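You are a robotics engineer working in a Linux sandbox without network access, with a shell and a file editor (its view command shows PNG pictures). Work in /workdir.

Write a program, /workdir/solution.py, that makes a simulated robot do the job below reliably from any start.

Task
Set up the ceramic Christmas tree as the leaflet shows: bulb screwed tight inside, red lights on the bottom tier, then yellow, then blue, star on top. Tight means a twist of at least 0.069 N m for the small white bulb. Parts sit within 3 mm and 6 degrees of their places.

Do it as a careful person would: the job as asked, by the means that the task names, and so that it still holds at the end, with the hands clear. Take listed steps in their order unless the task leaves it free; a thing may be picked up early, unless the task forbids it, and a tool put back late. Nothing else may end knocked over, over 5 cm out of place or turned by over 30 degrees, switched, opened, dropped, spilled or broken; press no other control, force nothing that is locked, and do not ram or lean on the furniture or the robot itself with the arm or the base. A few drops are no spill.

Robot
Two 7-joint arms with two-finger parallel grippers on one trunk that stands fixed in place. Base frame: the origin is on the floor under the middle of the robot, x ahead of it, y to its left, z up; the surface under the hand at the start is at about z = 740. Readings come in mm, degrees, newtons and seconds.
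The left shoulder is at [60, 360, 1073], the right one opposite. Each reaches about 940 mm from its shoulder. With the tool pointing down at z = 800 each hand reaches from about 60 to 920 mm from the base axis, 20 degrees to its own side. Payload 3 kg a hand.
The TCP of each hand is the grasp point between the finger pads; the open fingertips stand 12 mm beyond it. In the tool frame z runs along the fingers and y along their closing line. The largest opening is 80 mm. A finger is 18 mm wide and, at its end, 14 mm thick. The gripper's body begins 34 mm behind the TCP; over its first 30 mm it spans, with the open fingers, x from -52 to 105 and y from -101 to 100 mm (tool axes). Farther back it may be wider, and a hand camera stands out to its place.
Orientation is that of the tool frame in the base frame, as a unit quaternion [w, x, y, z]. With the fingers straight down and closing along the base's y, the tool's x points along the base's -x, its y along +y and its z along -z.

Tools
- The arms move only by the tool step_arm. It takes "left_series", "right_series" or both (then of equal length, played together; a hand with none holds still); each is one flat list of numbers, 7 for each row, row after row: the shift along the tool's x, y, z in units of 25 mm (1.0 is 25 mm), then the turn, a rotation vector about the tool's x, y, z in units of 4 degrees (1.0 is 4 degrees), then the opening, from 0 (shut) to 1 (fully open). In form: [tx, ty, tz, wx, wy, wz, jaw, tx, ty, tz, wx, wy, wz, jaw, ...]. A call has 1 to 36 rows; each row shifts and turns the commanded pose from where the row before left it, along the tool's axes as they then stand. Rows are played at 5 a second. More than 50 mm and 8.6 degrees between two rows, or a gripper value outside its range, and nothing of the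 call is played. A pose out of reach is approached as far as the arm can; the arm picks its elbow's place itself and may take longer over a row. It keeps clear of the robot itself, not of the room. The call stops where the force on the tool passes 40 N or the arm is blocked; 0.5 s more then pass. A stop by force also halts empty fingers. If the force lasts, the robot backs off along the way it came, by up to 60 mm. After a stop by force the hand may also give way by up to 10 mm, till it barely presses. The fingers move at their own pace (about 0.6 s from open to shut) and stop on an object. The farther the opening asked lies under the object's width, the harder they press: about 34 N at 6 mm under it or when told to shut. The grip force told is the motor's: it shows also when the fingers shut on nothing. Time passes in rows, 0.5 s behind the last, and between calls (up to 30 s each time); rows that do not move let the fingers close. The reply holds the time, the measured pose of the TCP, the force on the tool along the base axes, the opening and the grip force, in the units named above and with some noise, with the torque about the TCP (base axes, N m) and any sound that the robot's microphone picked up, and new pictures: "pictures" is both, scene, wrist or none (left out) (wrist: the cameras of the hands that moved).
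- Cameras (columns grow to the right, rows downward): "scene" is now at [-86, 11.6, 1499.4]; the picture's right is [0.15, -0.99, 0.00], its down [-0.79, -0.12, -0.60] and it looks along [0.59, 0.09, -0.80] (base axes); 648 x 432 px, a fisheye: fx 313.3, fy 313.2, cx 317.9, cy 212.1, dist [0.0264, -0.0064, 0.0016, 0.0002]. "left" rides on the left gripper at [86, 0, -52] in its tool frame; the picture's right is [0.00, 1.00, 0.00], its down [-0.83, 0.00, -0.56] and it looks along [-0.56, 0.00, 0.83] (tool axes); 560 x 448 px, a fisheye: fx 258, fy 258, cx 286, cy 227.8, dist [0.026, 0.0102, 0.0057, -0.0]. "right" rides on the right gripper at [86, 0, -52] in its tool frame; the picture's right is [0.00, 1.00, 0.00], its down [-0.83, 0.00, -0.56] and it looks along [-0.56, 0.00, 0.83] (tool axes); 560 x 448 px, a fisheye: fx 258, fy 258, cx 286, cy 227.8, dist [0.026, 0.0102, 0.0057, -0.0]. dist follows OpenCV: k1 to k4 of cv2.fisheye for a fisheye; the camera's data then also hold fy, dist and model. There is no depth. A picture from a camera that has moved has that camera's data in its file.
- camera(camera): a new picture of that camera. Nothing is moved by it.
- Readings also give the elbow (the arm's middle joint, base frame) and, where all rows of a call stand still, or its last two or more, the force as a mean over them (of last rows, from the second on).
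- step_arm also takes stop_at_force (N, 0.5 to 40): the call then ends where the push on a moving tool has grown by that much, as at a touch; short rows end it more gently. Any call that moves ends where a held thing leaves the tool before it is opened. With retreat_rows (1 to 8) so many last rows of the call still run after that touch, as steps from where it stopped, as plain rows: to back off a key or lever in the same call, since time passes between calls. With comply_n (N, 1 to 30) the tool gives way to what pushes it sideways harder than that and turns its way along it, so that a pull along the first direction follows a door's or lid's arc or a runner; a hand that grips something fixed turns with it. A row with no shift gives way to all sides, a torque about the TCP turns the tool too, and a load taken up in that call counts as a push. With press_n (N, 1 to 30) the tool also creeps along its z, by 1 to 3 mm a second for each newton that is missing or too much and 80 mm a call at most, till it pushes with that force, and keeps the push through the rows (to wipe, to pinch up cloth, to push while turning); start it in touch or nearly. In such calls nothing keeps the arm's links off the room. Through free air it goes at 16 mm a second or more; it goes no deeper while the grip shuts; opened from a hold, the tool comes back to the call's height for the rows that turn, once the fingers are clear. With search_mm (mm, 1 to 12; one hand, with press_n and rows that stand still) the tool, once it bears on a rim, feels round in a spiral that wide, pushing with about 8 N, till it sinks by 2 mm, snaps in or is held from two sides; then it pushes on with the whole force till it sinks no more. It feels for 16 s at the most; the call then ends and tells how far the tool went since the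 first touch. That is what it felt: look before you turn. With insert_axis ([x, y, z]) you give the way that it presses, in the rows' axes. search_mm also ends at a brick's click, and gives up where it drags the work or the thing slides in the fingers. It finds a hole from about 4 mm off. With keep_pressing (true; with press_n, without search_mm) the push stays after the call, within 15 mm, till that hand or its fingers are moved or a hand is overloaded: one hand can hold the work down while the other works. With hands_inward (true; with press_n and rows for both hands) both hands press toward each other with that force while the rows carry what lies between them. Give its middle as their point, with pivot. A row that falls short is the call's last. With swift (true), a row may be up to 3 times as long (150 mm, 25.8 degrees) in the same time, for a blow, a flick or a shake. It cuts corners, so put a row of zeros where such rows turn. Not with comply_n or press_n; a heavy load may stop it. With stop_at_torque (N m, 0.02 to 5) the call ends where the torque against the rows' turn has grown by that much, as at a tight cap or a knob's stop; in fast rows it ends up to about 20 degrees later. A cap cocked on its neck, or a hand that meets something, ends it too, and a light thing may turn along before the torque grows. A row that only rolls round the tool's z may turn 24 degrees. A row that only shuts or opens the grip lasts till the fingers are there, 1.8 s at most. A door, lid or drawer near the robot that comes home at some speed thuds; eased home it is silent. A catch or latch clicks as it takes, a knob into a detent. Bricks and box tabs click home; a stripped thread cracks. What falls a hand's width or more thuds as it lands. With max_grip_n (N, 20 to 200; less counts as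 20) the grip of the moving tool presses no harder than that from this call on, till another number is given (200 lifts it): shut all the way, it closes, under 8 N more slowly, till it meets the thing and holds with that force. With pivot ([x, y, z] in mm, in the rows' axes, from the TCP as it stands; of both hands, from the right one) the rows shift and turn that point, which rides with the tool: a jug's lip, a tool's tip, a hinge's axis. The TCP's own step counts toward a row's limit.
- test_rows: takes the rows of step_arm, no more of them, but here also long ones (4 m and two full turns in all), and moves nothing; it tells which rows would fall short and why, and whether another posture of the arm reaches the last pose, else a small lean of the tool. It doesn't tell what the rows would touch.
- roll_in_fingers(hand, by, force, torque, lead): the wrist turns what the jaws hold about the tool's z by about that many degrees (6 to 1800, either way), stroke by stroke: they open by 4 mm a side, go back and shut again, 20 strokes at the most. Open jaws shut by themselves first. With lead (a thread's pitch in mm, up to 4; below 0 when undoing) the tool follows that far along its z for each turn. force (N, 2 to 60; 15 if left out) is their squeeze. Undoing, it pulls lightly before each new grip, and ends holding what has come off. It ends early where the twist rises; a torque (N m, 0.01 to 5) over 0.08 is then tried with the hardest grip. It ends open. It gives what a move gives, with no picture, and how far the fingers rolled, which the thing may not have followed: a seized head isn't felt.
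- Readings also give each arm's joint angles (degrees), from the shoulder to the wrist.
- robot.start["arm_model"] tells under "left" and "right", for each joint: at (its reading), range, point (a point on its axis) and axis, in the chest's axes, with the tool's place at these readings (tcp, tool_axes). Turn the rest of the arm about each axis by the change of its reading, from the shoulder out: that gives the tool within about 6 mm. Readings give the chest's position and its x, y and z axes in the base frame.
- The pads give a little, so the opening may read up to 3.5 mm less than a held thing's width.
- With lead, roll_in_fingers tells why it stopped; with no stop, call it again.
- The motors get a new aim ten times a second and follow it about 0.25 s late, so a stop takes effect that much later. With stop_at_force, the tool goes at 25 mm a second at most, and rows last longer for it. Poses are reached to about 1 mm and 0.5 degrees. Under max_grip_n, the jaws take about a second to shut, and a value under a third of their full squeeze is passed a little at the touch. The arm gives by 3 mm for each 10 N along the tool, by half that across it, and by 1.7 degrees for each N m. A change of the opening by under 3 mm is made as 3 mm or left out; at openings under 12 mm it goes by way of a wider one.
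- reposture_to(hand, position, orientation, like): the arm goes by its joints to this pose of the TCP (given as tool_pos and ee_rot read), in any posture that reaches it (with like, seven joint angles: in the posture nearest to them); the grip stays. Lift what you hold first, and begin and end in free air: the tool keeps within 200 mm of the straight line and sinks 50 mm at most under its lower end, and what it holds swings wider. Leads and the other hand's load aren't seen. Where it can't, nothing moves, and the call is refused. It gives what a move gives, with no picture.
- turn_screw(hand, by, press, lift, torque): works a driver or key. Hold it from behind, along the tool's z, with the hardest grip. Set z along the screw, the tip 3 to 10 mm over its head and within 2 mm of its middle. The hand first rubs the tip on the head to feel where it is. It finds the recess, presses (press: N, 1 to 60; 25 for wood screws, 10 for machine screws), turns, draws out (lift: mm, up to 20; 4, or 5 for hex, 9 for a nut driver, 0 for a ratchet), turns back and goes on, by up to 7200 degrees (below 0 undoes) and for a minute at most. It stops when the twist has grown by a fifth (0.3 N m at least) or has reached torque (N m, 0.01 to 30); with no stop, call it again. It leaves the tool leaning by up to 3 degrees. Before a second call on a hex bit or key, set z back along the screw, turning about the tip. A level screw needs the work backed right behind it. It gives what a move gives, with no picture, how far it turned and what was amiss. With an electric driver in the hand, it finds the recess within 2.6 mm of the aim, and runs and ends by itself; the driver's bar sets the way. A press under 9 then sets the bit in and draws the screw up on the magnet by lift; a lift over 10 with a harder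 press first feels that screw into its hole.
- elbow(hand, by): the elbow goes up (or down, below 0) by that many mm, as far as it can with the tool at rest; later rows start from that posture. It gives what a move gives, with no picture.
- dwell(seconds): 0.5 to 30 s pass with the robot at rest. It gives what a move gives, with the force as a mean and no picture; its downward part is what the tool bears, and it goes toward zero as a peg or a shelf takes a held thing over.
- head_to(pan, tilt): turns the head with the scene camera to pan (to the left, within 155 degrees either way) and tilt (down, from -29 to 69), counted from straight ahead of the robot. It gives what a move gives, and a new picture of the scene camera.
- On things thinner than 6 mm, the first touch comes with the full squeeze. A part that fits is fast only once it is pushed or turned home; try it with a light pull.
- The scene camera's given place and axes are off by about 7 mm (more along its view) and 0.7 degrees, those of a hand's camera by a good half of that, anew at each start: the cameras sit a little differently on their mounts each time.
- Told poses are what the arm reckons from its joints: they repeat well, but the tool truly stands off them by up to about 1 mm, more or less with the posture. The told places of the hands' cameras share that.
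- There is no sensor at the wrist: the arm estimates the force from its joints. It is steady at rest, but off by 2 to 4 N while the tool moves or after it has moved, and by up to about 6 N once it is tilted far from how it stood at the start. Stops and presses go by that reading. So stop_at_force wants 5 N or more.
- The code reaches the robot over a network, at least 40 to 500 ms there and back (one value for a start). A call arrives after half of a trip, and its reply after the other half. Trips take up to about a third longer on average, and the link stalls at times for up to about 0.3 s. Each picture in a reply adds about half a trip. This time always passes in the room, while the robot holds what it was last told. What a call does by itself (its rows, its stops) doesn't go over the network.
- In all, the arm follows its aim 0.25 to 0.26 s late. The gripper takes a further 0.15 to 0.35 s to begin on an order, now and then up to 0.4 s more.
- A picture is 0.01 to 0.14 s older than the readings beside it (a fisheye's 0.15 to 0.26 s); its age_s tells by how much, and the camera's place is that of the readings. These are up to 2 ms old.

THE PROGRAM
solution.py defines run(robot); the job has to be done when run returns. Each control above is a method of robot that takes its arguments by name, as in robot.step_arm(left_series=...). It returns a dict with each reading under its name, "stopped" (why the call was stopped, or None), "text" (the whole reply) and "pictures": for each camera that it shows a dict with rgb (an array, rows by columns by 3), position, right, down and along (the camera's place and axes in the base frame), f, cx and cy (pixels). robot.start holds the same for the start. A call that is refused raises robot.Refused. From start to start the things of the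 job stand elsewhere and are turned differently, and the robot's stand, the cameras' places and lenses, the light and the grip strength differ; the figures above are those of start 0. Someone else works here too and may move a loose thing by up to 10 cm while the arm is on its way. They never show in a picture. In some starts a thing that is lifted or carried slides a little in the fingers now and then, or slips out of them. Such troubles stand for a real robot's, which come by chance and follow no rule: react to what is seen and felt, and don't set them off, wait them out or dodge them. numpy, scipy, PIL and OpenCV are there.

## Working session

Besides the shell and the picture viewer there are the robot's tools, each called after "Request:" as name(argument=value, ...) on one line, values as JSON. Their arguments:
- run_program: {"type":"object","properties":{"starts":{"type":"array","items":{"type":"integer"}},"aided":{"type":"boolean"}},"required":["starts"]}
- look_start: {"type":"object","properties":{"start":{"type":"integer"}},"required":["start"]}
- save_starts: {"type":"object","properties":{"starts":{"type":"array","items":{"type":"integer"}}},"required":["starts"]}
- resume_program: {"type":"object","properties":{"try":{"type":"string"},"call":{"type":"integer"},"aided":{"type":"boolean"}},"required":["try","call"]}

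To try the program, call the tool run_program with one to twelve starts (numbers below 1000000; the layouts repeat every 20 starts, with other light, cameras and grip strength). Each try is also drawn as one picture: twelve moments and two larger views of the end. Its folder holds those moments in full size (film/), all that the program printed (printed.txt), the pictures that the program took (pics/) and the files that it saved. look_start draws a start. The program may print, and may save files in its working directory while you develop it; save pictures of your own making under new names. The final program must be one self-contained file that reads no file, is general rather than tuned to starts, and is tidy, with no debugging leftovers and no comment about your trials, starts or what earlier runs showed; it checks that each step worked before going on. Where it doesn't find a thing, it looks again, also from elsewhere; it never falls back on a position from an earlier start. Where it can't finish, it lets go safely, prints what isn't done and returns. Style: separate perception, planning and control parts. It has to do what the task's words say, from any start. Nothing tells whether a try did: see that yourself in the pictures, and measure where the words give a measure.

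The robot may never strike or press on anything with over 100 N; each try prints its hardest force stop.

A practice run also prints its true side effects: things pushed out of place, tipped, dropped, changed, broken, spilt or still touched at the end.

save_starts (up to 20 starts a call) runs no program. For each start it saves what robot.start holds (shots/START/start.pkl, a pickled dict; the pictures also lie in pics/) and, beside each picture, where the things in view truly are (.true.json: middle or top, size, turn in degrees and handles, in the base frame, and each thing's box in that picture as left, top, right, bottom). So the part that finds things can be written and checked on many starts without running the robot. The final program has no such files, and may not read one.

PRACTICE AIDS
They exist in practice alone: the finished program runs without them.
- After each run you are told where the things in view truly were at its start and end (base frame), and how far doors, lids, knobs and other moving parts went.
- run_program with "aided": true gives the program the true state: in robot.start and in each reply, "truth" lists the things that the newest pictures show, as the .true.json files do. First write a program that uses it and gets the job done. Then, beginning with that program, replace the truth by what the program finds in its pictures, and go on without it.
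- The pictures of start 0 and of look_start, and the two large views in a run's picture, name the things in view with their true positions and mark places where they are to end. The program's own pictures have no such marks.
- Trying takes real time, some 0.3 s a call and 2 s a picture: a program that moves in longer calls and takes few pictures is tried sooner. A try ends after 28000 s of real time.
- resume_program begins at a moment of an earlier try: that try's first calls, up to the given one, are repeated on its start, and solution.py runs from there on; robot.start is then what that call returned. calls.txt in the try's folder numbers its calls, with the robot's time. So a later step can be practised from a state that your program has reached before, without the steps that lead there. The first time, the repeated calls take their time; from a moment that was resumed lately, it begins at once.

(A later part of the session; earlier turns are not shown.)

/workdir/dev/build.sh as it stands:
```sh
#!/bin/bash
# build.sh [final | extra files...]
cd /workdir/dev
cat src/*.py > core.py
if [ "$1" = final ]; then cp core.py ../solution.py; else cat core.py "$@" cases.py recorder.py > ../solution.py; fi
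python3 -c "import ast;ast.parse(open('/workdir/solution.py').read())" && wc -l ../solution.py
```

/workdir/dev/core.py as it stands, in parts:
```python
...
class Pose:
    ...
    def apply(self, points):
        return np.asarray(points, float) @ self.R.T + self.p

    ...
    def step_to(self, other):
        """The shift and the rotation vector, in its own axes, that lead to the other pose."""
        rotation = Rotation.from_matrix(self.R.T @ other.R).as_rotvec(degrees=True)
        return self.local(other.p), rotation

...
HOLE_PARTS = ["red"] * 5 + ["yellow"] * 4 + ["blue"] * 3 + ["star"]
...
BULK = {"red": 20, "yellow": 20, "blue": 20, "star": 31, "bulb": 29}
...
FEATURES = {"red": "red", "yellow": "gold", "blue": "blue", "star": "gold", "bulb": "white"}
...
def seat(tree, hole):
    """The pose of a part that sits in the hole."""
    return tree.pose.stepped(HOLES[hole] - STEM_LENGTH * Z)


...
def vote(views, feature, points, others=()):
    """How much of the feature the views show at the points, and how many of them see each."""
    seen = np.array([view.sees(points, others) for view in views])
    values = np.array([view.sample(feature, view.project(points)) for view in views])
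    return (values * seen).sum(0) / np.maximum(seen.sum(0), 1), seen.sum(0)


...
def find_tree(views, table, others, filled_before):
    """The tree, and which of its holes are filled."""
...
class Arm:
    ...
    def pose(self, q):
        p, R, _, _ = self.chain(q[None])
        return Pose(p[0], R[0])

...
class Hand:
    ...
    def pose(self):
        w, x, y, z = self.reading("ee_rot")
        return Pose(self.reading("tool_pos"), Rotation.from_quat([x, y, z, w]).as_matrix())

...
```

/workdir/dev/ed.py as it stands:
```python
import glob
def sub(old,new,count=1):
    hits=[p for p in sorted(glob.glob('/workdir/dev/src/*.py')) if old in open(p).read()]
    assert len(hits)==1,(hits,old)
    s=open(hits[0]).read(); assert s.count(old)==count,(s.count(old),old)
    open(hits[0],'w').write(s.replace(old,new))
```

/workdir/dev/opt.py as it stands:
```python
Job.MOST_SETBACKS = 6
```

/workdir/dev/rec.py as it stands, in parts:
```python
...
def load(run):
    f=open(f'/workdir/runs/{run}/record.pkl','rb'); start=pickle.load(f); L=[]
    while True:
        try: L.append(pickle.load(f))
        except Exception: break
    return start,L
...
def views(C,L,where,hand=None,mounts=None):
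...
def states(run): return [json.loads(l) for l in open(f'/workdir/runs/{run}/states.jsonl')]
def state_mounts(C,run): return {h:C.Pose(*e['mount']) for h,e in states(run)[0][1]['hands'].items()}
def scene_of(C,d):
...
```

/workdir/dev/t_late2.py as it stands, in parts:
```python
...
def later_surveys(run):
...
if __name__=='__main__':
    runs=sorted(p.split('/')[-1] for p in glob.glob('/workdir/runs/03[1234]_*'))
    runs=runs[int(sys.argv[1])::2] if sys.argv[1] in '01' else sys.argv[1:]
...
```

View /workdir/dev/a.png

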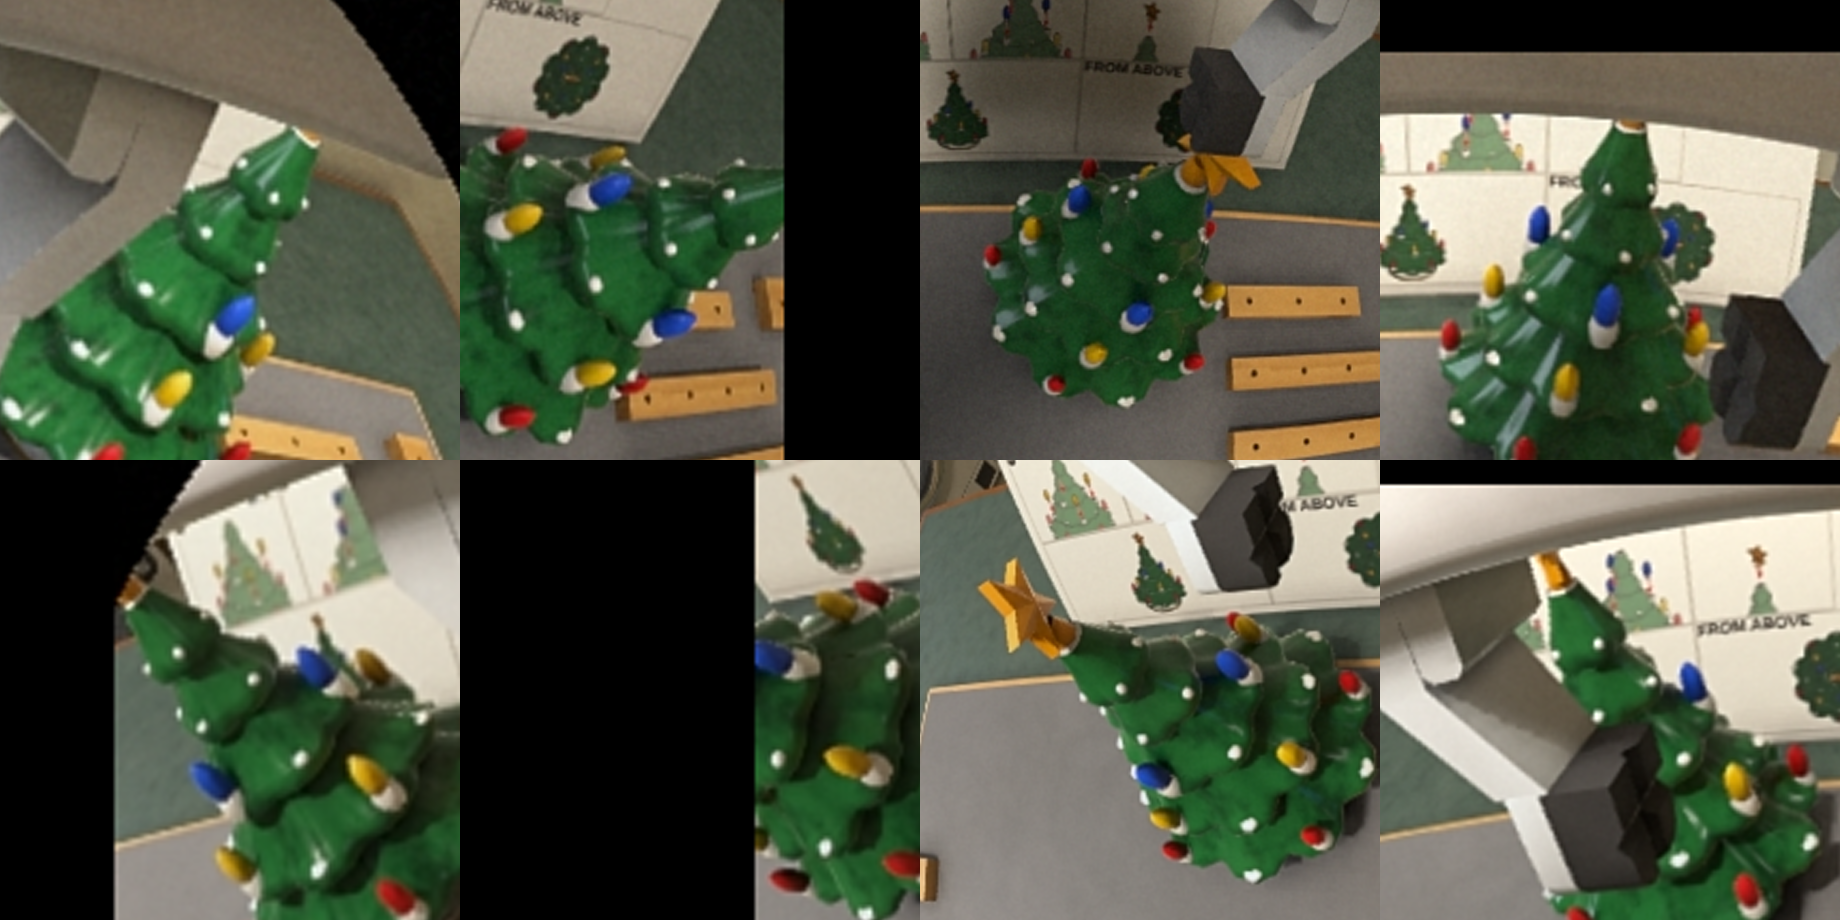

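```bash
cd /workdir/dev; export OMP_NUM_THREADS=1 OPENBLAS_NUM_THREADS=1; cat > e1.py <<'EOF'
from ed import sub
sub('''        part = HOLE_PARTS[k]
        share, count = vote(views, FEATURES[part], seat(tree, k).apply([BULK[part] * Z]), [tree])
        return share > 0.42 or k in filled_before and (share > 0.2 or count == 0)
''','''        core = seat(tree, k).apply(np.outer((0.7, 0.85, 1, 1.15, 1.3), BULK[HOLE_PARTS[k]] * Z))
        shares, counts = vote(views, FEATURES[HOLE_PARTS[k]], core, [tree])
        share = shares @ counts / max(counts.sum(), 1)
        return share > 0.42 or k in filled_before and (share > 0.2 or not counts.any())
''')
EOF
python3 e1.py; ./build.sh devlog.py opt.py; cat > x1.py <<'EOF'
from t_late2 import *
runs=sorted(p.split('/')[-1] for p in glob.glob('/workdir/runs/03[1234]_*'))[int(sys.argv[1])::2]
for run in runs:
    s=run[9:]
    st,L=load(run); V0=views(C,L[:70],'survey',None,state_mounts(C,run))[:8]; S0=scene_of(C,states(run)[0][1])
    for V,S in [(V0,S0),*later_surveys(run)]:
        tree,filled=C.find_tree(V,S.height,[S.leaflet],S.filled); sh=[]
        for k in range(13):
            core = C.seat(tree, k).apply(np.outer((0.7, 0.85, 1, 1.15, 1.3), C.BULK[C.HOLE_PARTS[k]] * C.Z))
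            shares, counts = C.vote(V, C.FEATURES[C.HOLE_PARTS[k]], core, [tree])
            sh.append((round(float(shares @ counts / max(counts.sum(), 1)),2),k,int(counts.sum())))
        d,r=S.tree.pose.step_to(tree.pose)
        s+=' | n%d d%.0f r%.0f in%s out%s'%(len(filled),np.linalg.norm(d),r[2],min([x for x in sh if x[1] in filled],default=''),max([x for x in sh if x[1] not in filled],default=''))
    print(s.replace(', ',','),flush=True)
EOF
(python3 x1.py 0 > o1.txt 2>&1 &) ; python3 x1.py 1 > o2.txt 2>&1; sleep 25; cat o1.txt o2.txt | cut -c1-260
```

```text
2368 ../solution.py
41 | n0 d0 r0 in out(0.0,12,15) | n13 d1 r-0 in(0.82,4,32) out
43 | n0 d0 r-0 in out(0.0,12,17) | n13 d1 r0 in(0.56,7,18) out
49 | n0 d0 r-0 in out(0.0,12,12) | n13 d1 r0 in(0.48,4,21) out
56 | n0 d0 r0 in out(0.0,12,19) | n1 d2 r0 in(0.95,4,21) out(0.0,12,10) | n13 d1 r0 in(0.74,5,18) out
44 | n0 d0 r0 in out(0.0,12,10) | n13 d1 r-0 in(0.73,6,28) out
48 | n0 d0 r-0 in out(0.0,12,12) | n13 d1 r-1 in(0.69,11,20) out
53 | n0 d0 r0 in out(0.01,5,25) | n0 d54 r-1 in out(0.01,5,29) | n13 d1 r0 in(0.76,10,24) out
59 | n0 d0 r-0 in out(0.0,12,13) | n13 d1 r0 in(0.83,2,35) out
62 | n0 d0 r0 in out(0.0,12,15) | n0 d1 r0 in out(0.06,8,20) | n13 d2 r1 in(0.56,0,19) out
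90 | n0 d0 r-0 in out(0.0,12,20) | n12 d2 r0 in(0.58,4,22) out(0.0,12,6) | n13 d1 r0 in(0.56,4,22) out
100 | n0 d0 r-0 in out(0.0,12,20) | n13 d1 r0 in(0.86,10,26) out
105 | n0 d0 r-0 in out(0.0,12,10) | n13 d2 r-0 in(0.78,12,20) out
109 | n0 d0 r-0 in out(0.0,12,15) | n13 d1 r0 in(0.51,4,20) out
112 | n0 d1 r-0 in out(0.0,12,5) | n12 d1 r0 in(0.51,6,10) out(0.0,12,10) | n13 d1 r-1 in(0.8,5,25) out
114 | n0 d0 r-0 in out(0.0,12,21) | n13 d1 r1 in(0.71,2,29) out
116 | n0 d0 r0 in out(0.0,12,19) | n0 d1 r0 in out(0.0,12,10) | n6 d1 r1 in(0.39,1,16) out(0.0,12,10) | n8 d2 r-0 in(0.82,1,19) out(0.01,8,5) | n8 d1 r-0 in(0.86,1,19) out(0.01,8,5) | n13 d2 r0 in(0.6,7,20) out
78 | n0 d0 r-0 in out(0.0,12,13) | n13 d1 r-0 in(0.7,12,15) out
45 | n0 d0 r0 in out(0.0,12,13) | n0 d91 r0 in out(0.0,12,20) | n13 d1 r0 in(0.87,8,23) out
52 | n0 d0 r0 in out(0.0,12,11) | n13 d1 r-0 in(0.62,6,13) out
70 | n0 d0 r-0 in out(0.0,12,20) | n8 d2 r-1 in(0.75,0,27) out(0.0,12,6) | n8 d0 r0 in(0.77,0,27) out(0.0,12,6) | n8 d1 r-0 in(0.64,7,23) out(0.0,12,10) | n13 d2 r-0 in(0.56,12,6) out | n12 d1 r-0 in(0.53,9,10) out(0.08,8,4)
47 | n0 d0 r0 in out(0.0,12,20) | n13 d1 r-0 in(0.8,4,26) out
51 | n0 d0 r0 in out(0.0,12,18) | n13 d1 r-0 in(0.87,10,23) out
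54 | n0 d0 r-0 in out(0.0,12,24) | n3 d0 r-0 in(0.77,1,31) out(0.0,12,13) | n13 d1 r-0 in(0.7,2,29) out
61 | n0 d0 r-0 in out(0.0,12,15) | n2 d1 r0 in(1.0,2,30) out(0.0,12,21) | n13 d1 r0 in(0.65,12,20) out
77 | n0 d0 r-0 in out(0.0,12,20) | n13 d1 r-0 in(0.8,12,18) out
98 | n0 d0 r0 in out(0.0,12,15) | n0 d77 r-0 in out(0.0,12,15) | n13 d1 r-0 in(0.82,4,26) out
103 | n0 d0 r-0 in out(0.0,12,19) | n13 d2 r-0 in(0.56,7,18) out
106 | n0 d0 r0 in out(0.0,12,20) | n13 d1 r-0 in(0.82,12,13) out
110 | n0 d0 r-0 in out(0.0,12,18) | n13 d1 r-0 in(0.65,12,5) out | n11 d2 r-1 in(0.76,8,5) out(0.05,9,5) | n13 d6 r-1 in(0.61,12,5) out | n13 d6 r-1 in(0.36,8,4) out
113 | n0 d0 r-0 in out(0.0,12,15) | n13 d2 r-0 in(0.84,2,26) out
115 | n0 d0 r-0 in out(0.0,12,15) | n13 d1 r0 in(0.73,10,21) out
121 | n0 d0 r-0 in out(0.0,12,15) | n6 d2 r-0 in(0.93,4,32) out(0.0,12,14) | n13 d2 r0 in(0.77,12,14) out
```

```bash
cd /workdir/dev; export OMP_NUM_THREADS=1 OPENBLAS_NUM_THREADS=1; cat src/00_head.py; sed -n 95,205p src/10_geometry.py; cat cases.py recorder.py
```

```text
"""Sets up the ceramic Christmas tree: bulb, tree, red, yellow and blue lights, star.

Lengths are in mm and angles in degrees. The file has five parts: geometry and the
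shapes of the things, perception, planning, control, and the job that ties them together.
"""
import collections
import copy
import itertools

import cv2
import numpy as np
from scipy import ndimage
from scipy.spatial.transform import Rotation


class Setback(Exception):
    """A step did not work; it may be tried again after another look."""


class Refusal(Setback):
    """The robot would not do a call, and nothing has moved."""



class Shape:
    """A solid with convex pieces (sets of points) and a distance(points)."""

    def hides(self, eye, points):
        """Which of the points lie behind it, as seen from the eye."""
        ways, left = unit(eye - points), np.linalg.norm(eye - points, axis=1)
        points, hidden = points.copy(), np.zeros(len(points), bool)
        while len(live := np.flatnonzero((left > 0) & ~hidden)):
            gaps = self.distance(points[live])
            hidden[live] = gaps < 0
            points[live] += np.maximum(gaps, 3)[:, None] * ways[live]
            left[live] -= np.maximum(gaps, 3)
        return hidden


class Block(Shape):
    """A box, between two corners."""

    def __init__(self, low, high, frame=Pose()):
        self.low, self.high = np.minimum(low, high), np.maximum(low, high)
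        self.frame = frame
        self.pieces = [frame.apply(grid(*zip(self.low, self.high)))]

    def distance(self, points):
        local = self.frame.local(points)
        outside = np.maximum(self.low - local, local - self.high)
        return np.linalg.norm(np.maximum(outside, 0), axis=-1) + np.minimum(outside.max(-1), 0)

    def hides(self, eye, points):
        eye = self.frame.local(eye)
        ways = self.frame.local(points) - eye + 1e-9
        low, high = (self.low - eye) / ways, (self.high - eye) / ways
        enters, leaves = np.minimum(low, high).max(-1), np.maximum(low, high).min(-1)
        return (enters < leaves) & (enters < 1) & (leaves > 0)

    def surface(self, spacing):
        points = grid(*[np.linspace(a, b, 2 + int((b - a) / spacing))
                        for a, b in zip(self.low, self.high)])
        return self.frame.apply(points[((points == self.low) | (points == self.high)).any(1)])


class Lathe(Shape):
    """A solid of revolution about z, made of convex sections of (radius, height) points."""

    BORDER = 30

    def __init__(self, *sections):
        self.pieces = [np.vstack([ring(r, h, 20 if r < 15 else 40) for r, h in section])
                       for section in sections]
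        radius, self.height = np.vstack(sections).max(0)
        self.cell = 0.2 if radius < 15 else 0.5
        size = np.array([self.height + 2 * self.BORDER, radius + self.BORDER]) / self.cell
        solid = np.zeros(size.astype(int), np.uint8)
        for section in sections:
            outline = np.array([(0, section[0][1]), *section, (0, section[-1][1])], float)
            cv2.fillPoly(solid, [np.int32(np.round((outline + (0, self.BORDER)) / self.cell))], 1)
        self.field = self.cell * (ndimage.distance_transform_edt(1 - solid)
                                  - ndimage.distance_transform_edt(solid))

    def distance(self, points):
        at = np.stack([points[..., 2] + self.BORDER, np.hypot(points[..., 0], points[..., 1])], -1)
        cell = np.clip(at / self.cell + 0.5, 0, np.array(self.field.shape) - 1).astype(int)
        within = self.field[cell[..., 0], cell[..., 1]]
        beyond = np.linalg.norm(at - cell * self.cell, axis=-1)
        return np.where(beyond > self.cell, np.hypot(within, beyond), within)


class Union(Shape):
    """Several shapes as one; its outline may be given apart from them."""

    def __init__(self, shapes, pieces=None):
        self.shapes = shapes
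        self.pieces = pieces or [piece for shape in shapes for piece in shape.pieces]

    def distance(self, points):
        return np.min([shape.distance(points) for shape in self.shapes], axis=0)


class Balls(Shape):
    def __init__(self, centres, radii):
        self.centres, self.radii = centres, radii
        self.pieces = [centres + radii[:, None], centres - radii[:, None]]

    def distance(self, points):
        gaps = np.linalg.norm(points[..., None, :] - self.centres, axis=-1) - self.radii
        return gaps.min(-1)


class Thing:
    """A shape that stands somewhere. A floor is a thing that others rest on."""

    def __init__(self, name, shape, pose, floor=False):
        self.name, self.shape, self.pose, self.floor = name, shape, pose, floor
        self.views = []     # close views of it, since it was last found or touched

    def points(self):
        return self.pose.apply(np.vstack(self.shape.pieces))

    @property
    def middle(self):
        corners = np.vstack(self.shape.pieces)
        return self.pose.apply((corners.min(0) + corners.max(0)) / 2)

    def distance(self, points):
        return self.shape.distance(self.pose.local(points))

    def hides(self, eye, points):
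        return self.shape.hides(self.pose.local(eye), self.pose.local(points))



# ---- development only: notes the perception calls
def _note_cases(G, count, path):
    import pickle, functools
    f = open(path, "wb")
    pp = lambda p: (p.p.copy(), p.R.copy())
    vv = lambda views: [(v.call, v.opening) for v in views]
    def wrap(owner, name, describe):
        g = owner[name] if isinstance(owner, dict) else getattr(owner, name)
        @functools.wraps(g)
        def h(*a, **k):
            pickle.dump(dict(describe(*a, **k), kind=name, n=count()), f); f.flush()
            return g(*a, **k)
        owner.__setitem__(name, h) if isinstance(owner, dict) else setattr(owner, name, h)
    look = G["Hand"].look
    def tagged(*a, **k):
        v = look(*a, **k); v.call = count(); return v
    G["Hand"].look = tagged
    state = lambda s: dict(filled=set(s.filled), tree=pp(s.tree.pose), base=pp(s.base.pose), bulb_in=s.bulb_in)
    for k in ("confirm", "refind", "refine"):
        wrap(G["Scene"], k, lambda s, t, views: dict(state(s), name=t.name, views=vv(views), prior=pp(t.pose)))
    wrap(G["Scene"], "accept", lambda s, name, hole, views: dict(state(s), name=name, hole=hole, views=vv(views)))
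    wrap(G, "follow_hold", lambda views, name, hold, height, others=(): dict(name=name, views=vv(views), prior=pp(hold), height=height, hole=[pp(o.pose) for o in others]))
    wrap(G, "search_hold", lambda holders, name, hold, height: dict(name=name, views=vv(holders), prior=pp(hold), height=height))


# ---- development only: records every call
import pickle, sys, time, traceback
_run = run; _N = [0]
def _pack(reply):
    r = dict(reply)
    r["pictures"] = {k: dict(p, rgb=cv2.imencode(".png", np.ascontiguousarray(p["rgb"]))[1]) for k, p in (reply.get("pictures") or {}).items()}
    return r
class _Recorder:
    def __init__(s, robot):
        s._r, s.start, s.Refused = robot, robot.start, robot.Refused
        s._f = open("record.pkl", "wb"); pickle.dump(_pack(robot.start), s._f); s._n = 0
    def __getattr__(s, tool):
        def call(**k):
            _N[0] += 1; stack = []; f = sys._getframe(1)
            while f and len(stack) < 12: stack.append(f.f_code.co_name); f = f.f_back
            try: reply = getattr(s._r, tool)(**k)
            except s._r.Refused as e:
                pickle.dump((tool, k, str(e), stack), s._f); s._f.flush(); raise
            pickle.dump((tool, k, _pack(reply), stack), s._f); s._f.flush()
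            return reply
        return call
def run(robot):
    t = time.time(); c = time.process_time()
    try: _run(_Recorder(robot))
    except Exception: print(traceback.format_exc()[-1500:])
    print("real %.0f s, cpu %.0f s" % (time.time() - t, time.process_time() - c))
_note_cases(globals(), lambda: _N[0], "cases.pkl")
```

```bash
cd /workdir/dev; ls; wc -l src/*.py; cat build.sh; cat opt.py; cat ed.py
```

```text
a.png
aug.py
b.png
b442.png
b546.png
ba0.pkl
ba0.py
ba1.pkl
ba1.py
ba2.pkl
ba2.py
build.sh
c.png
cal2.pkl
cal2.py
calls.py
cam.py
cases.py
col.pkl
col1.py
collect1.py
core.py
d1.py
d2.py
d3.py
d4.py
d5.py
d6.py
d7.py
devlog.py
dump.py
dump_019_start20.pkl
dump_019_start22.pkl
e1.py
e2.py
e3.py
e4.py
e5.py
e6.py
ed.py
exp1.py
fing0.py
fing1.pkl
fing1.py
fing2.pkl
fing2.py
geo0.py
geo1.py
hb0.pkl
hb0.py
hb1.py
jumps.py
kin.py
leaf0.py
leaf1.py
lib0.py
lib1.py
m1.pkl
m1.py
m2.py
m3.py
m35.pkl
m_019_start20.pkl
m_026_start22.pkl
m_026_start38.pkl
m_027_start24.pkl
m_027_start25.pkl
m_027_start27.pkl
m_027_start28.pkl
m_027_start29.pkl
m_027_start35.pkl
m_027_start39.pkl
m_029_start55.pkl
mem.txt
o1.txt
o2.txt
opt.py
opt_s.py
rec.py
recorder.py
replay.py
s1.py
s10.py
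s11.py
s12.py
s2.py
s3.py
s4.py
s5.py
s6.py
s7.py
s8.py
s9.py
scene_0.pkl
scene_1.pkl
scene_10.pkl
scene_11.pkl
scene_12.pkl
scene_13.pkl
scene_14.pkl
scene_15.pkl
scene_16.pkl
scene_17.pkl
scene_18.pkl
scene_19.pkl
scene_2.pkl
scene_3.pkl
scene_4.pkl
scene_5.pkl
scene_6.pkl
scene_7.pkl
scene_8.pkl
scene_9.pkl
sh.py
sheet.py
sheet_left_0.jpg
sheet_left_18.jpg
sheet_left_9.jpg
sheet_right_0.jpg
sheet_right_18.jpg
sheet_right_9.jpg
sheet_scene_0.jpg
sheet_scene_18.jpg
sheet_scene_9.jpg
shp0.py
shp1.py
shp2.py
shp3.py
src
src_bak_030
src_bak_033
summ.py
surveys.py
synth.py
t10.py
t_a.py
t_aug.py
t_b.py
t_c.py
t_c2.py
t_cast.py
t_col.py
t_d.py
t_hold.py
t_hold2.py
t_hole.py
t_hole2.py
t_ins.py
t_late.py
t_late2.py
t_mount.py
t_mount2.py
t_one.py
t_parts.py
t_pick.py
t_pick2.py
t_plan.py
t_prof.py
t_rand.py
t_reg.py
t_rep.py
t_scene.py
t_scene2.py
t_show.py
t_stat.py
t_surv.py
t_sv.py
t_sva.py
t_take.py
t_tr.py
t_tray.py
t_var.py
t_yaw.py
t_yaw2.py
t_yaw3.py
truth.py
v1.py
v2.py
v3.py
v4.py
v5.py
v6.py
v7.py
x1.py
x2.py
    23 src/00_head.py
   205 src/10_geometry.py
   129 src/20_things.py
   257 src/30_perception.py
   476 src/32_finding.py
   220 src/40_planning.py
   288 src/42_grips.py
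   161 src/50_control.py
   324 src/55_skills.py
   143 src/60_job.py
  2226 total
#!/bin/bash
# build.sh [final | extra files...]
cd /workdir/dev
cat src/*.py > core.py
if [ "$1" = final ]; then cp core.py ../solution.py; else cat core.py "$@" cases.py recorder.py > ../solution.py; fi
python3 -c "import ast;ast.parse(open('/workdir/solution.py').read())" && wc -l ../solution.py
Job.MOST_SETBACKS = 6
import glob
def sub(old,new,count=1):
    hits=[p for p in sorted(glob.glob('/workdir/dev/src/*.py')) if old in open(p).read()]
    assert len(hits)==1,(hits,old)
    s=open(hits[0]).read(); assert s.count(old)==count,(s.count(old),old)
    open(hits[0],'w').write(s.replace(old,new))
```

```bash
cd /workdir/dev; cat src/00_head.py src/10_geometry.py src/20_things.py
```

```text
"""Sets up the ceramic Christmas tree: bulb, tree, red, yellow and blue lights, star.

Lengths are in mm and angles in degrees. The file has five parts: geometry and the
shapes of the things, perception, planning, control, and the job that ties them together.
"""
import collections
import copy
import itertools

import cv2
import numpy as np
from scipy import ndimage
from scipy.spatial.transform import Rotation


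class Setback(Exception):
    """A step did not work; it may be tried again after another look."""


class Refusal(Setback):
    """The robot would not do a call, and nothing has moved."""


# ======================================================================================
# Geometry
# ======================================================================================

X, Y, Z = np.eye(3)


def unit(v):
    return v / (np.linalg.norm(v, axis=-1, keepdims=True) + 1e-12)


def turn(axis, angle=1.0):
    return Rotation.from_rotvec(np.asarray(axis, float) * angle, degrees=True).as_matrix()


def angle_between(a, b):
    return np.degrees(np.arccos(np.clip(unit(a) @ unit(b), -1, 1)))


def heading_of(v):
    return np.degrees(np.arctan2(v[1], v[0]))


def flat_distance(a, b):
    return np.hypot(a[0] - b[0], a[1] - b[1])


def ramp(values, low, high):
    return np.clip((values - low) / (high - low), 0, 1)


def grid(*axes):
    """All combinations of the values, one per row."""
    return np.stack(np.meshgrid(*axes, indexing="ij"), -1).reshape(-1, len(axes)).astype(float)


def ring(radius, height, count=20, first=0.0):
    a = np.radians(first + np.arange(count) * 360 / count)
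    return np.stack([radius * np.cos(a), radius * np.sin(a), np.full(count, height)], 1)


class Pose:
    """A frame: its origin p and its axes, the columns of R."""

    def __init__(self, p=(0, 0, 0), R=np.eye(3)):
        self.p, self.R = np.array(p, float), np.array(R, float)

    @classmethod
    def along(cls, p, axis):
        """The frame whose z is the axis and whose y is level."""
        axis = unit(axis)
        y = Y if axis[2] > 0.9999 else unit(np.cross(axis, Z))
        return cls(p, np.stack([np.cross(y, axis), y, axis], 1))

    @property
    def axis(self):
        return self.R[:, 2]

    @property
    def tilt(self):
        return angle_between(self.axis, Z)

    def __matmul__(self, other):
        return Pose(self.apply(other.p), self.R @ other.R)

    def inverse(self):
        return Pose(-self.R.T @ self.p, self.R.T)

    def apply(self, points):
        return np.asarray(points, float) @ self.R.T + self.p

    def local(self, points):
        return (np.asarray(points, float) - self.p) @ self.R

    def moved(self, shift):
        """Shifted along the base axes."""
        return Pose(self.p + shift, self.R)

    def stepped(self, shift=(0, 0, 0), rotation=(0, 0, 0)):
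        """Shifted along and turned about its own axes."""
        return self @ Pose(shift, turn(rotation))

    def step_to(self, other):
        """The shift and the rotation vector, in its own axes, that lead to the other pose."""
        rotation = Rotation.from_matrix(self.R.T @ other.R).as_rotvec(degrees=True)
        return self.local(other.p), rotation

    def path_to(self, other, shift_step, turn_step):
        """Evenly spaced poses up to and with the other one."""
        shift, rotation = self.step_to(other)
        count = 1 + int(max(np.linalg.norm(shift) / shift_step,
                            np.linalg.norm(rotation) / turn_step))
        return [self.stepped(shift * k / count, rotation * k / count) for k in range(1, count + 1)]


class Shape:
    """A solid with convex pieces (sets of points) and a distance(points)."""

    def hides(self, eye, points):
        """Which of the points lie behind it, as seen from the eye."""
        ways, left = unit(eye - points), np.linalg.norm(eye - points, axis=1)
        points, hidden = points.copy(), np.zeros(len(points), bool)
        while len(live := np.flatnonzero((left > 0) & ~hidden)):
            gaps = self.distance(points[live])
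            hidden[live] = gaps < 0
            points[live] += np.maximum(gaps, 3)[:, None] * ways[live]
            left[live] -= np.maximum(gaps, 3)
        return hidden


class Block(Shape):
    """A box, between two corners."""

    def __init__(self, low, high, frame=Pose()):
        self.low, self.high = np.minimum(low, high), np.maximum(low, high)
        self.frame = frame
        self.pieces = [frame.apply(grid(*zip(self.low, self.high)))]

    def distance(self, points):
        local = self.frame.local(points)
        outside = np.maximum(self.low - local, local - self.high)
        return np.linalg.norm(np.maximum(outside, 0), axis=-1) + np.minimum(outside.max(-1), 0)

    def hides(self, eye, points):
        eye = self.frame.local(eye)
        ways = self.frame.local(points) - eye + 1e-9
        low, high = (self.low - eye) / ways, (self.high - eye) / ways
        enters, leaves = np.minimum(low, high).max(-1), np.maximum(low, high).min(-1)
        return (enters < leaves) & (enters < 1) & (leaves > 0)

    def surface(self, spacing):
        points = grid(*[np.linspace(a, b, 2 + int((b - a) / spacing))
                        for a, b in zip(self.low, self.high)])
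        return self.frame.apply(points[((points == self.low) | (points == self.high)).any(1)])


class Lathe(Shape):
    """A solid of revolution about z, made of convex sections of (radius, height) points."""

    BORDER = 30

    def __init__(self, *sections):
        self.pieces = [np.vstack([ring(r, h, 20 if r < 15 else 40) for r, h in section])
                       for section in sections]
        radius, self.height = np.vstack(sections).max(0)
        self.cell = 0.2 if radius < 15 else 0.5
        size = np.array([self.height + 2 * self.BORDER, radius + self.BORDER]) / self.cell
        solid = np.zeros(size.astype(int), np.uint8)
        for section in sections:
            outline = np.array([(0, section[0][1]), *section, (0, section[-1][1])], float)
            cv2.fillPoly(solid, [np.int32(np.round((outline + (0, self.BORDER)) / self.cell))], 1)
        self.field = self.cell * (ndimage.distance_transform_edt(1 - solid)
                                  - ndimage.distance_transform_edt(solid))

    def distance(self, points):
        at = np.stack([points[..., 2] + self.BORDER, np.hypot(points[..., 0], points[..., 1])], -1)
        cell = np.clip(at / self.cell + 0.5, 0, np.array(self.field.shape) - 1).astype(int)
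        within = self.field[cell[..., 0], cell[..., 1]]
        beyond = np.linalg.norm(at - cell * self.cell, axis=-1)
        return np.where(beyond > self.cell, np.hypot(within, beyond), within)


class Union(Shape):
    """Several shapes as one; its outline may be given apart from them."""

    def __init__(self, shapes, pieces=None):
        self.shapes = shapes
        self.pieces = pieces or [piece for shape in shapes for piece in shape.pieces]

    def distance(self, points):
        return np.min([shape.distance(points) for shape in self.shapes], axis=0)


class Balls(Shape):
    def __init__(self, centres, radii):
        self.centres, self.radii = centres, radii
        self.pieces = [centres + radii[:, None], centres - radii[:, None]]

    def distance(self, points):
        gaps = np.linalg.norm(points[..., None, :] - self.centres, axis=-1) - self.radii
        return gaps.min(-1)


class Thing:
    """A shape that stands somewhere. A floor is a thing that others rest on."""

    def __init__(self, name, shape, pose, floor=False):
        self.name, self.shape, self.pose, self.floor = name, shape, pose, floor
        self.views = []     # close views of it, since it was last found or touched

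    def points(self):
        return self.pose.apply(np.vstack(self.shape.pieces))

    @property
    def middle(self):
        corners = np.vstack(self.shape.pieces)
        return self.pose.apply((corners.min(0) + corners.max(0)) / 2)

    def distance(self, points):
        return self.shape.distance(self.pose.local(points))

    def hides(self, eye, points):
        return self.shape.hides(self.pose.local(eye), self.pose.local(points))


# ======================================================================================
# The things of the job and the hand. A part's origin is the middle of its lower end.
# ======================================================================================

PEG = Lathe([(1.7, 0), (2.3, 0.8), (2.3, 11)],
            [(4.8, 11), (5.7, 13), (5.8, 19), (5.6, 23.5), (4.5, 28), (2.7, 31.5), (0.5, 34)])
PEG_COLOUR = Lathe([(1.4, 0.7), (2, 1.4), (2, 11.3)],       # what shows of it in full colour
                   [(4.4, 11.3), (5.2, 13), (5.45, 19), (5.4, 23.5), (4.25, 28), (2.5, 31.4),
                    (0.3, 33.8)])
BULB = Lathe([(2.9, 0), (5.6, 3), (5.6, 13)],
             [(7.3, 13), (9.7, 19), (10.5, 27), (10.1, 34), (7.6, 41), (4.6, 45), (2.2, 47)])
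BASE = Lathe([(62.3, 6.6), (62.4, 9), (46, 24)], [(44, 24), (48.4, 33.4)], [(29, 33), (29, 42)],
             [(62, 0), (62, 6.6)])
TREE = Lathe([(86, 0), (88, 8), (60, 35)], [(60, 35), (68, 42), (38, 75)],
             [(38, 75), (45, 84), (21, 114)], [(21, 114), (27, 120), (12.5, 150)],
             [(12.5, 150), (17.5, 156), (7, 187)])
SOCKET = Lathe([(10.1, 34), (10.1, 37.5)])
HOLE = Balls(np.array([3 * Z]), np.array([8.0]))    # stands for all that hides a stem in its hole
STEM_LENGTH = 11
SOCKET_HEIGHT = 38          # the mouth of the lamp socket, over the base's foot
BULB_ON_THREAD = 33         # the bulb's lower end before it is screwed in, over the base's foot
BULB_TIGHT = 25             # and afterwards
BULB_PITCH = 2.5
BULB_TORQUE = 0.1           # N m: well over what is asked, and too little to spin the base
TREE_SEAT = 34              # the tree's foot, over the base's foot
STAR_MIDDLE = 35


def star_shape():
    """A five-pointed star in the x-z plane, on a collar and a stem."""
    def corner(radius, angle, y):
        return (radius * np.sin(np.radians(angle)), y,
                STAR_MIDDLE + radius * np.cos(np.radians(angle)))

    corners = [(20.5, 0, 2.3), (9.3, -36, 2.4), (9.3, 36, 2.4), (6, 0, 5), (0, 0, 5)]
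    arms = [np.array([corner(r, a + da, side * y) for side in (-1, 1) for r, da, y in corners])
            for a in range(0, 360, 72)]
    foot = Lathe([(1.9, 0), (2.3, 0.7), (2.3, 11)], [(5, 11), (5, 25)])
    return Union([foot, Block((-20, -5, 18), (20, 5, 56))], foot.pieces + arms)


STAR = star_shape()

# The mouths of the holes in the tree's frame. The star stands along the tree's x.
HOLES = np.vstack([ring(83, 16, 5, -90), ring(60.1, 58, 4, 45), ring(39.7, 98, 3, -90), 187 * Z])
HOLE_SPOTS = HOLES - 1.5 * Z        # where they look darkest
HOLE_PARTS = ["red"] * 5 + ["yellow"] * 4 + ["blue"] * 3 + ["star"]
COLOURS = ("red", "yellow", "blue")

# The tray's frame: the middle of its felt, with y along it and the racks toward -y.
TRAY_HEIGHT = 9
TRAY = Block((-130, -421, -TRAY_HEIGHT), (130, 421, 0))
RACKS = [Block((32, -280, 0), (58, -140, 15)), Block((-28, -330, 0), (-2, -140, 15)),
         Block((-88, -380, 0), (-62, -140, 15)), Block((30, -380, 0), (70, -340, 15)),
         Block((-90, 345, 0), (-50, 385, 17))]
STAR_PERCH = (50, -360, 3)  # the bottom of the hole in the star's rack
TABLE_HEIGHT = 740          # roughly; the tray gives it exactly
TABLE_FRONT = 350           # how far the table surely extends from the tray's middle to the robot
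REACH_X, REACH_Y = (200, 1050), (-720, 720)
TABLE = Block((-3000, -3000, -500), (3000, 3000, 0))

# The leaflet's frame: the middle of its lower edge, with x toward its back.
LEAFLET = Union([Block((0, -210, 0), (4, 210, 297), Pose((0, 0, 5), turn(Y, 30))),
                 Block((3, -210, 0), (270, 210, 8)), Block((90, -210, 0), (220, 210, 150))])

SHAPES = {"red": PEG, "yellow": PEG, "blue": PEG, "star": STAR, "bulb": BULB, "base": BASE,
          "tree": TREE, "tray": TRAY, "leaflet": LEAFLET}

# Small parts: the height of their bulk, and the colour and the widths of the blobs they make.
BULK = {"red": 20, "yellow": 20, "blue": 20, "star": 31, "bulb": 29}
LYING_HEIGHTS = {"red": 5.8, "yellow": 5.8, "blue": 5.8, "star": 5, "bulb": 10.5}
FEATURES = {"red": "red", "yellow": "gold", "blue": "blue", "star": "gold", "bulb": "white"}
BLOB_WIDTHS = {"red": (6, 24), "yellow": (6, 24), "blue": (6, 24), "star": (12, 45),
               "bulb": (14, 36)}

# What shows of each thing: groups of pieces that may cover each other, each with its feature.
LOOKS = {"red": [[("red", piece) for piece in PEG_COLOUR.pieces]],
         "yellow": [[("gold", piece) for piece in PEG_COLOUR.pieces]],
         "blue": [[("blue", piece) for piece in PEG_COLOUR.pieces]],
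         "star": [[("gilt", piece) for piece in STAR.pieces]],
         "bulb": [[("tan", BULB.pieces[0]), ("white", BULB.pieces[1])]],
         "base": [[("bright", piece) for piece in BASE.pieces[:3]], [("dark", SOCKET.pieces[0])]],
         "tree": [[("green", piece) for piece in TREE.pieces]],
         "tray": [[("tan", block.pieces[0])] for block in (TRAY, *RACKS)],
         "leaflet": [[("bright", LEAFLET.pieces[0])]]}

DOWN = np.diag([-1.0, 1.0, -1.0])
FULLY_OPEN = 80
FINGERTIP = 12              # beyond the TCP
CAMERA_MOUNT = Pose((86, 0, -52), turn(Y, -34.3) @ turn(Z, 90))


def pointing(heading, lean=0.0):
    """Fingers down, the camera facing the heading; a positive lean lowers the camera."""
    return turn(Z, heading) @ turn(Y, -lean) @ DOWN


def finger_blocks(opening):
    """The fingertips first, then their shanks, in the tool frame."""
    y = opening / 2
    return [Block((-x, side * (y + inner), low), (x, side * (y + outer), high))
            for x, inner, outer, low, high in ((9, 0, 14.5, -6, 12), (10, 6, 21, -14, -6),
                                               (10.5, 11, 27, -36, -14))
            for side in (-1, 1)]


# Edges of the hand that its camera sees: from, to, and the way toward the dark side. Those of a
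# finger count their y from its pad's face.
FINGER_EDGES = [((8.7, 9.26, -4), (8.7, 9.26, 7), -Y), ((8.7, 14.38, -4), (8.7, 14.38, 7), Y),
                ((8.7, 11, 9.5), (8.7, 12.7, 9.5), Z), ((9.5, 16.93, -9), (9.5, 23.46, -19), Y),
                ((10.3, 25.28, -24), (10.3, 25.28, -29), Y), ((-8.1, 2, -6.1), (-8.1, 7, -6.1), X)]
BODY_EDGE = ((14.3, 4, -34.8), (14.3, 85, -34.8), Z)

HAND_BLOCKS = [Block((-22, -101, -50), (22, 101, -34)), Block((-24, -103, -103), (24, 103, -50)),
               Block((-28, -70, -103), (28, 70, -50)), Block((-32, -40, -103), (32, 40, -55)),
               Block((-52, -22, -82), (-30, 22, -44)), Block((27, -12, -100), (90, 12, -66)),
               Block((-16, -13, -26), (16, 17, 4), CAMERA_MOUNT),
               Block((-44, -44, -160), (44, 44, -103)), Block((-30, -90, -160), (30, 90, -105))]


def seat(tree, hole):
    """The pose of a part that sits in the hole."""
    return tree.pose.stepped(HOLES[hole] - STEM_LENGTH * Z)


def hand_as_things(tool, opening, body=HAND_BLOCKS):
    return [Thing("hand", block, tool) for block in finger_blocks(opening) + body]
```

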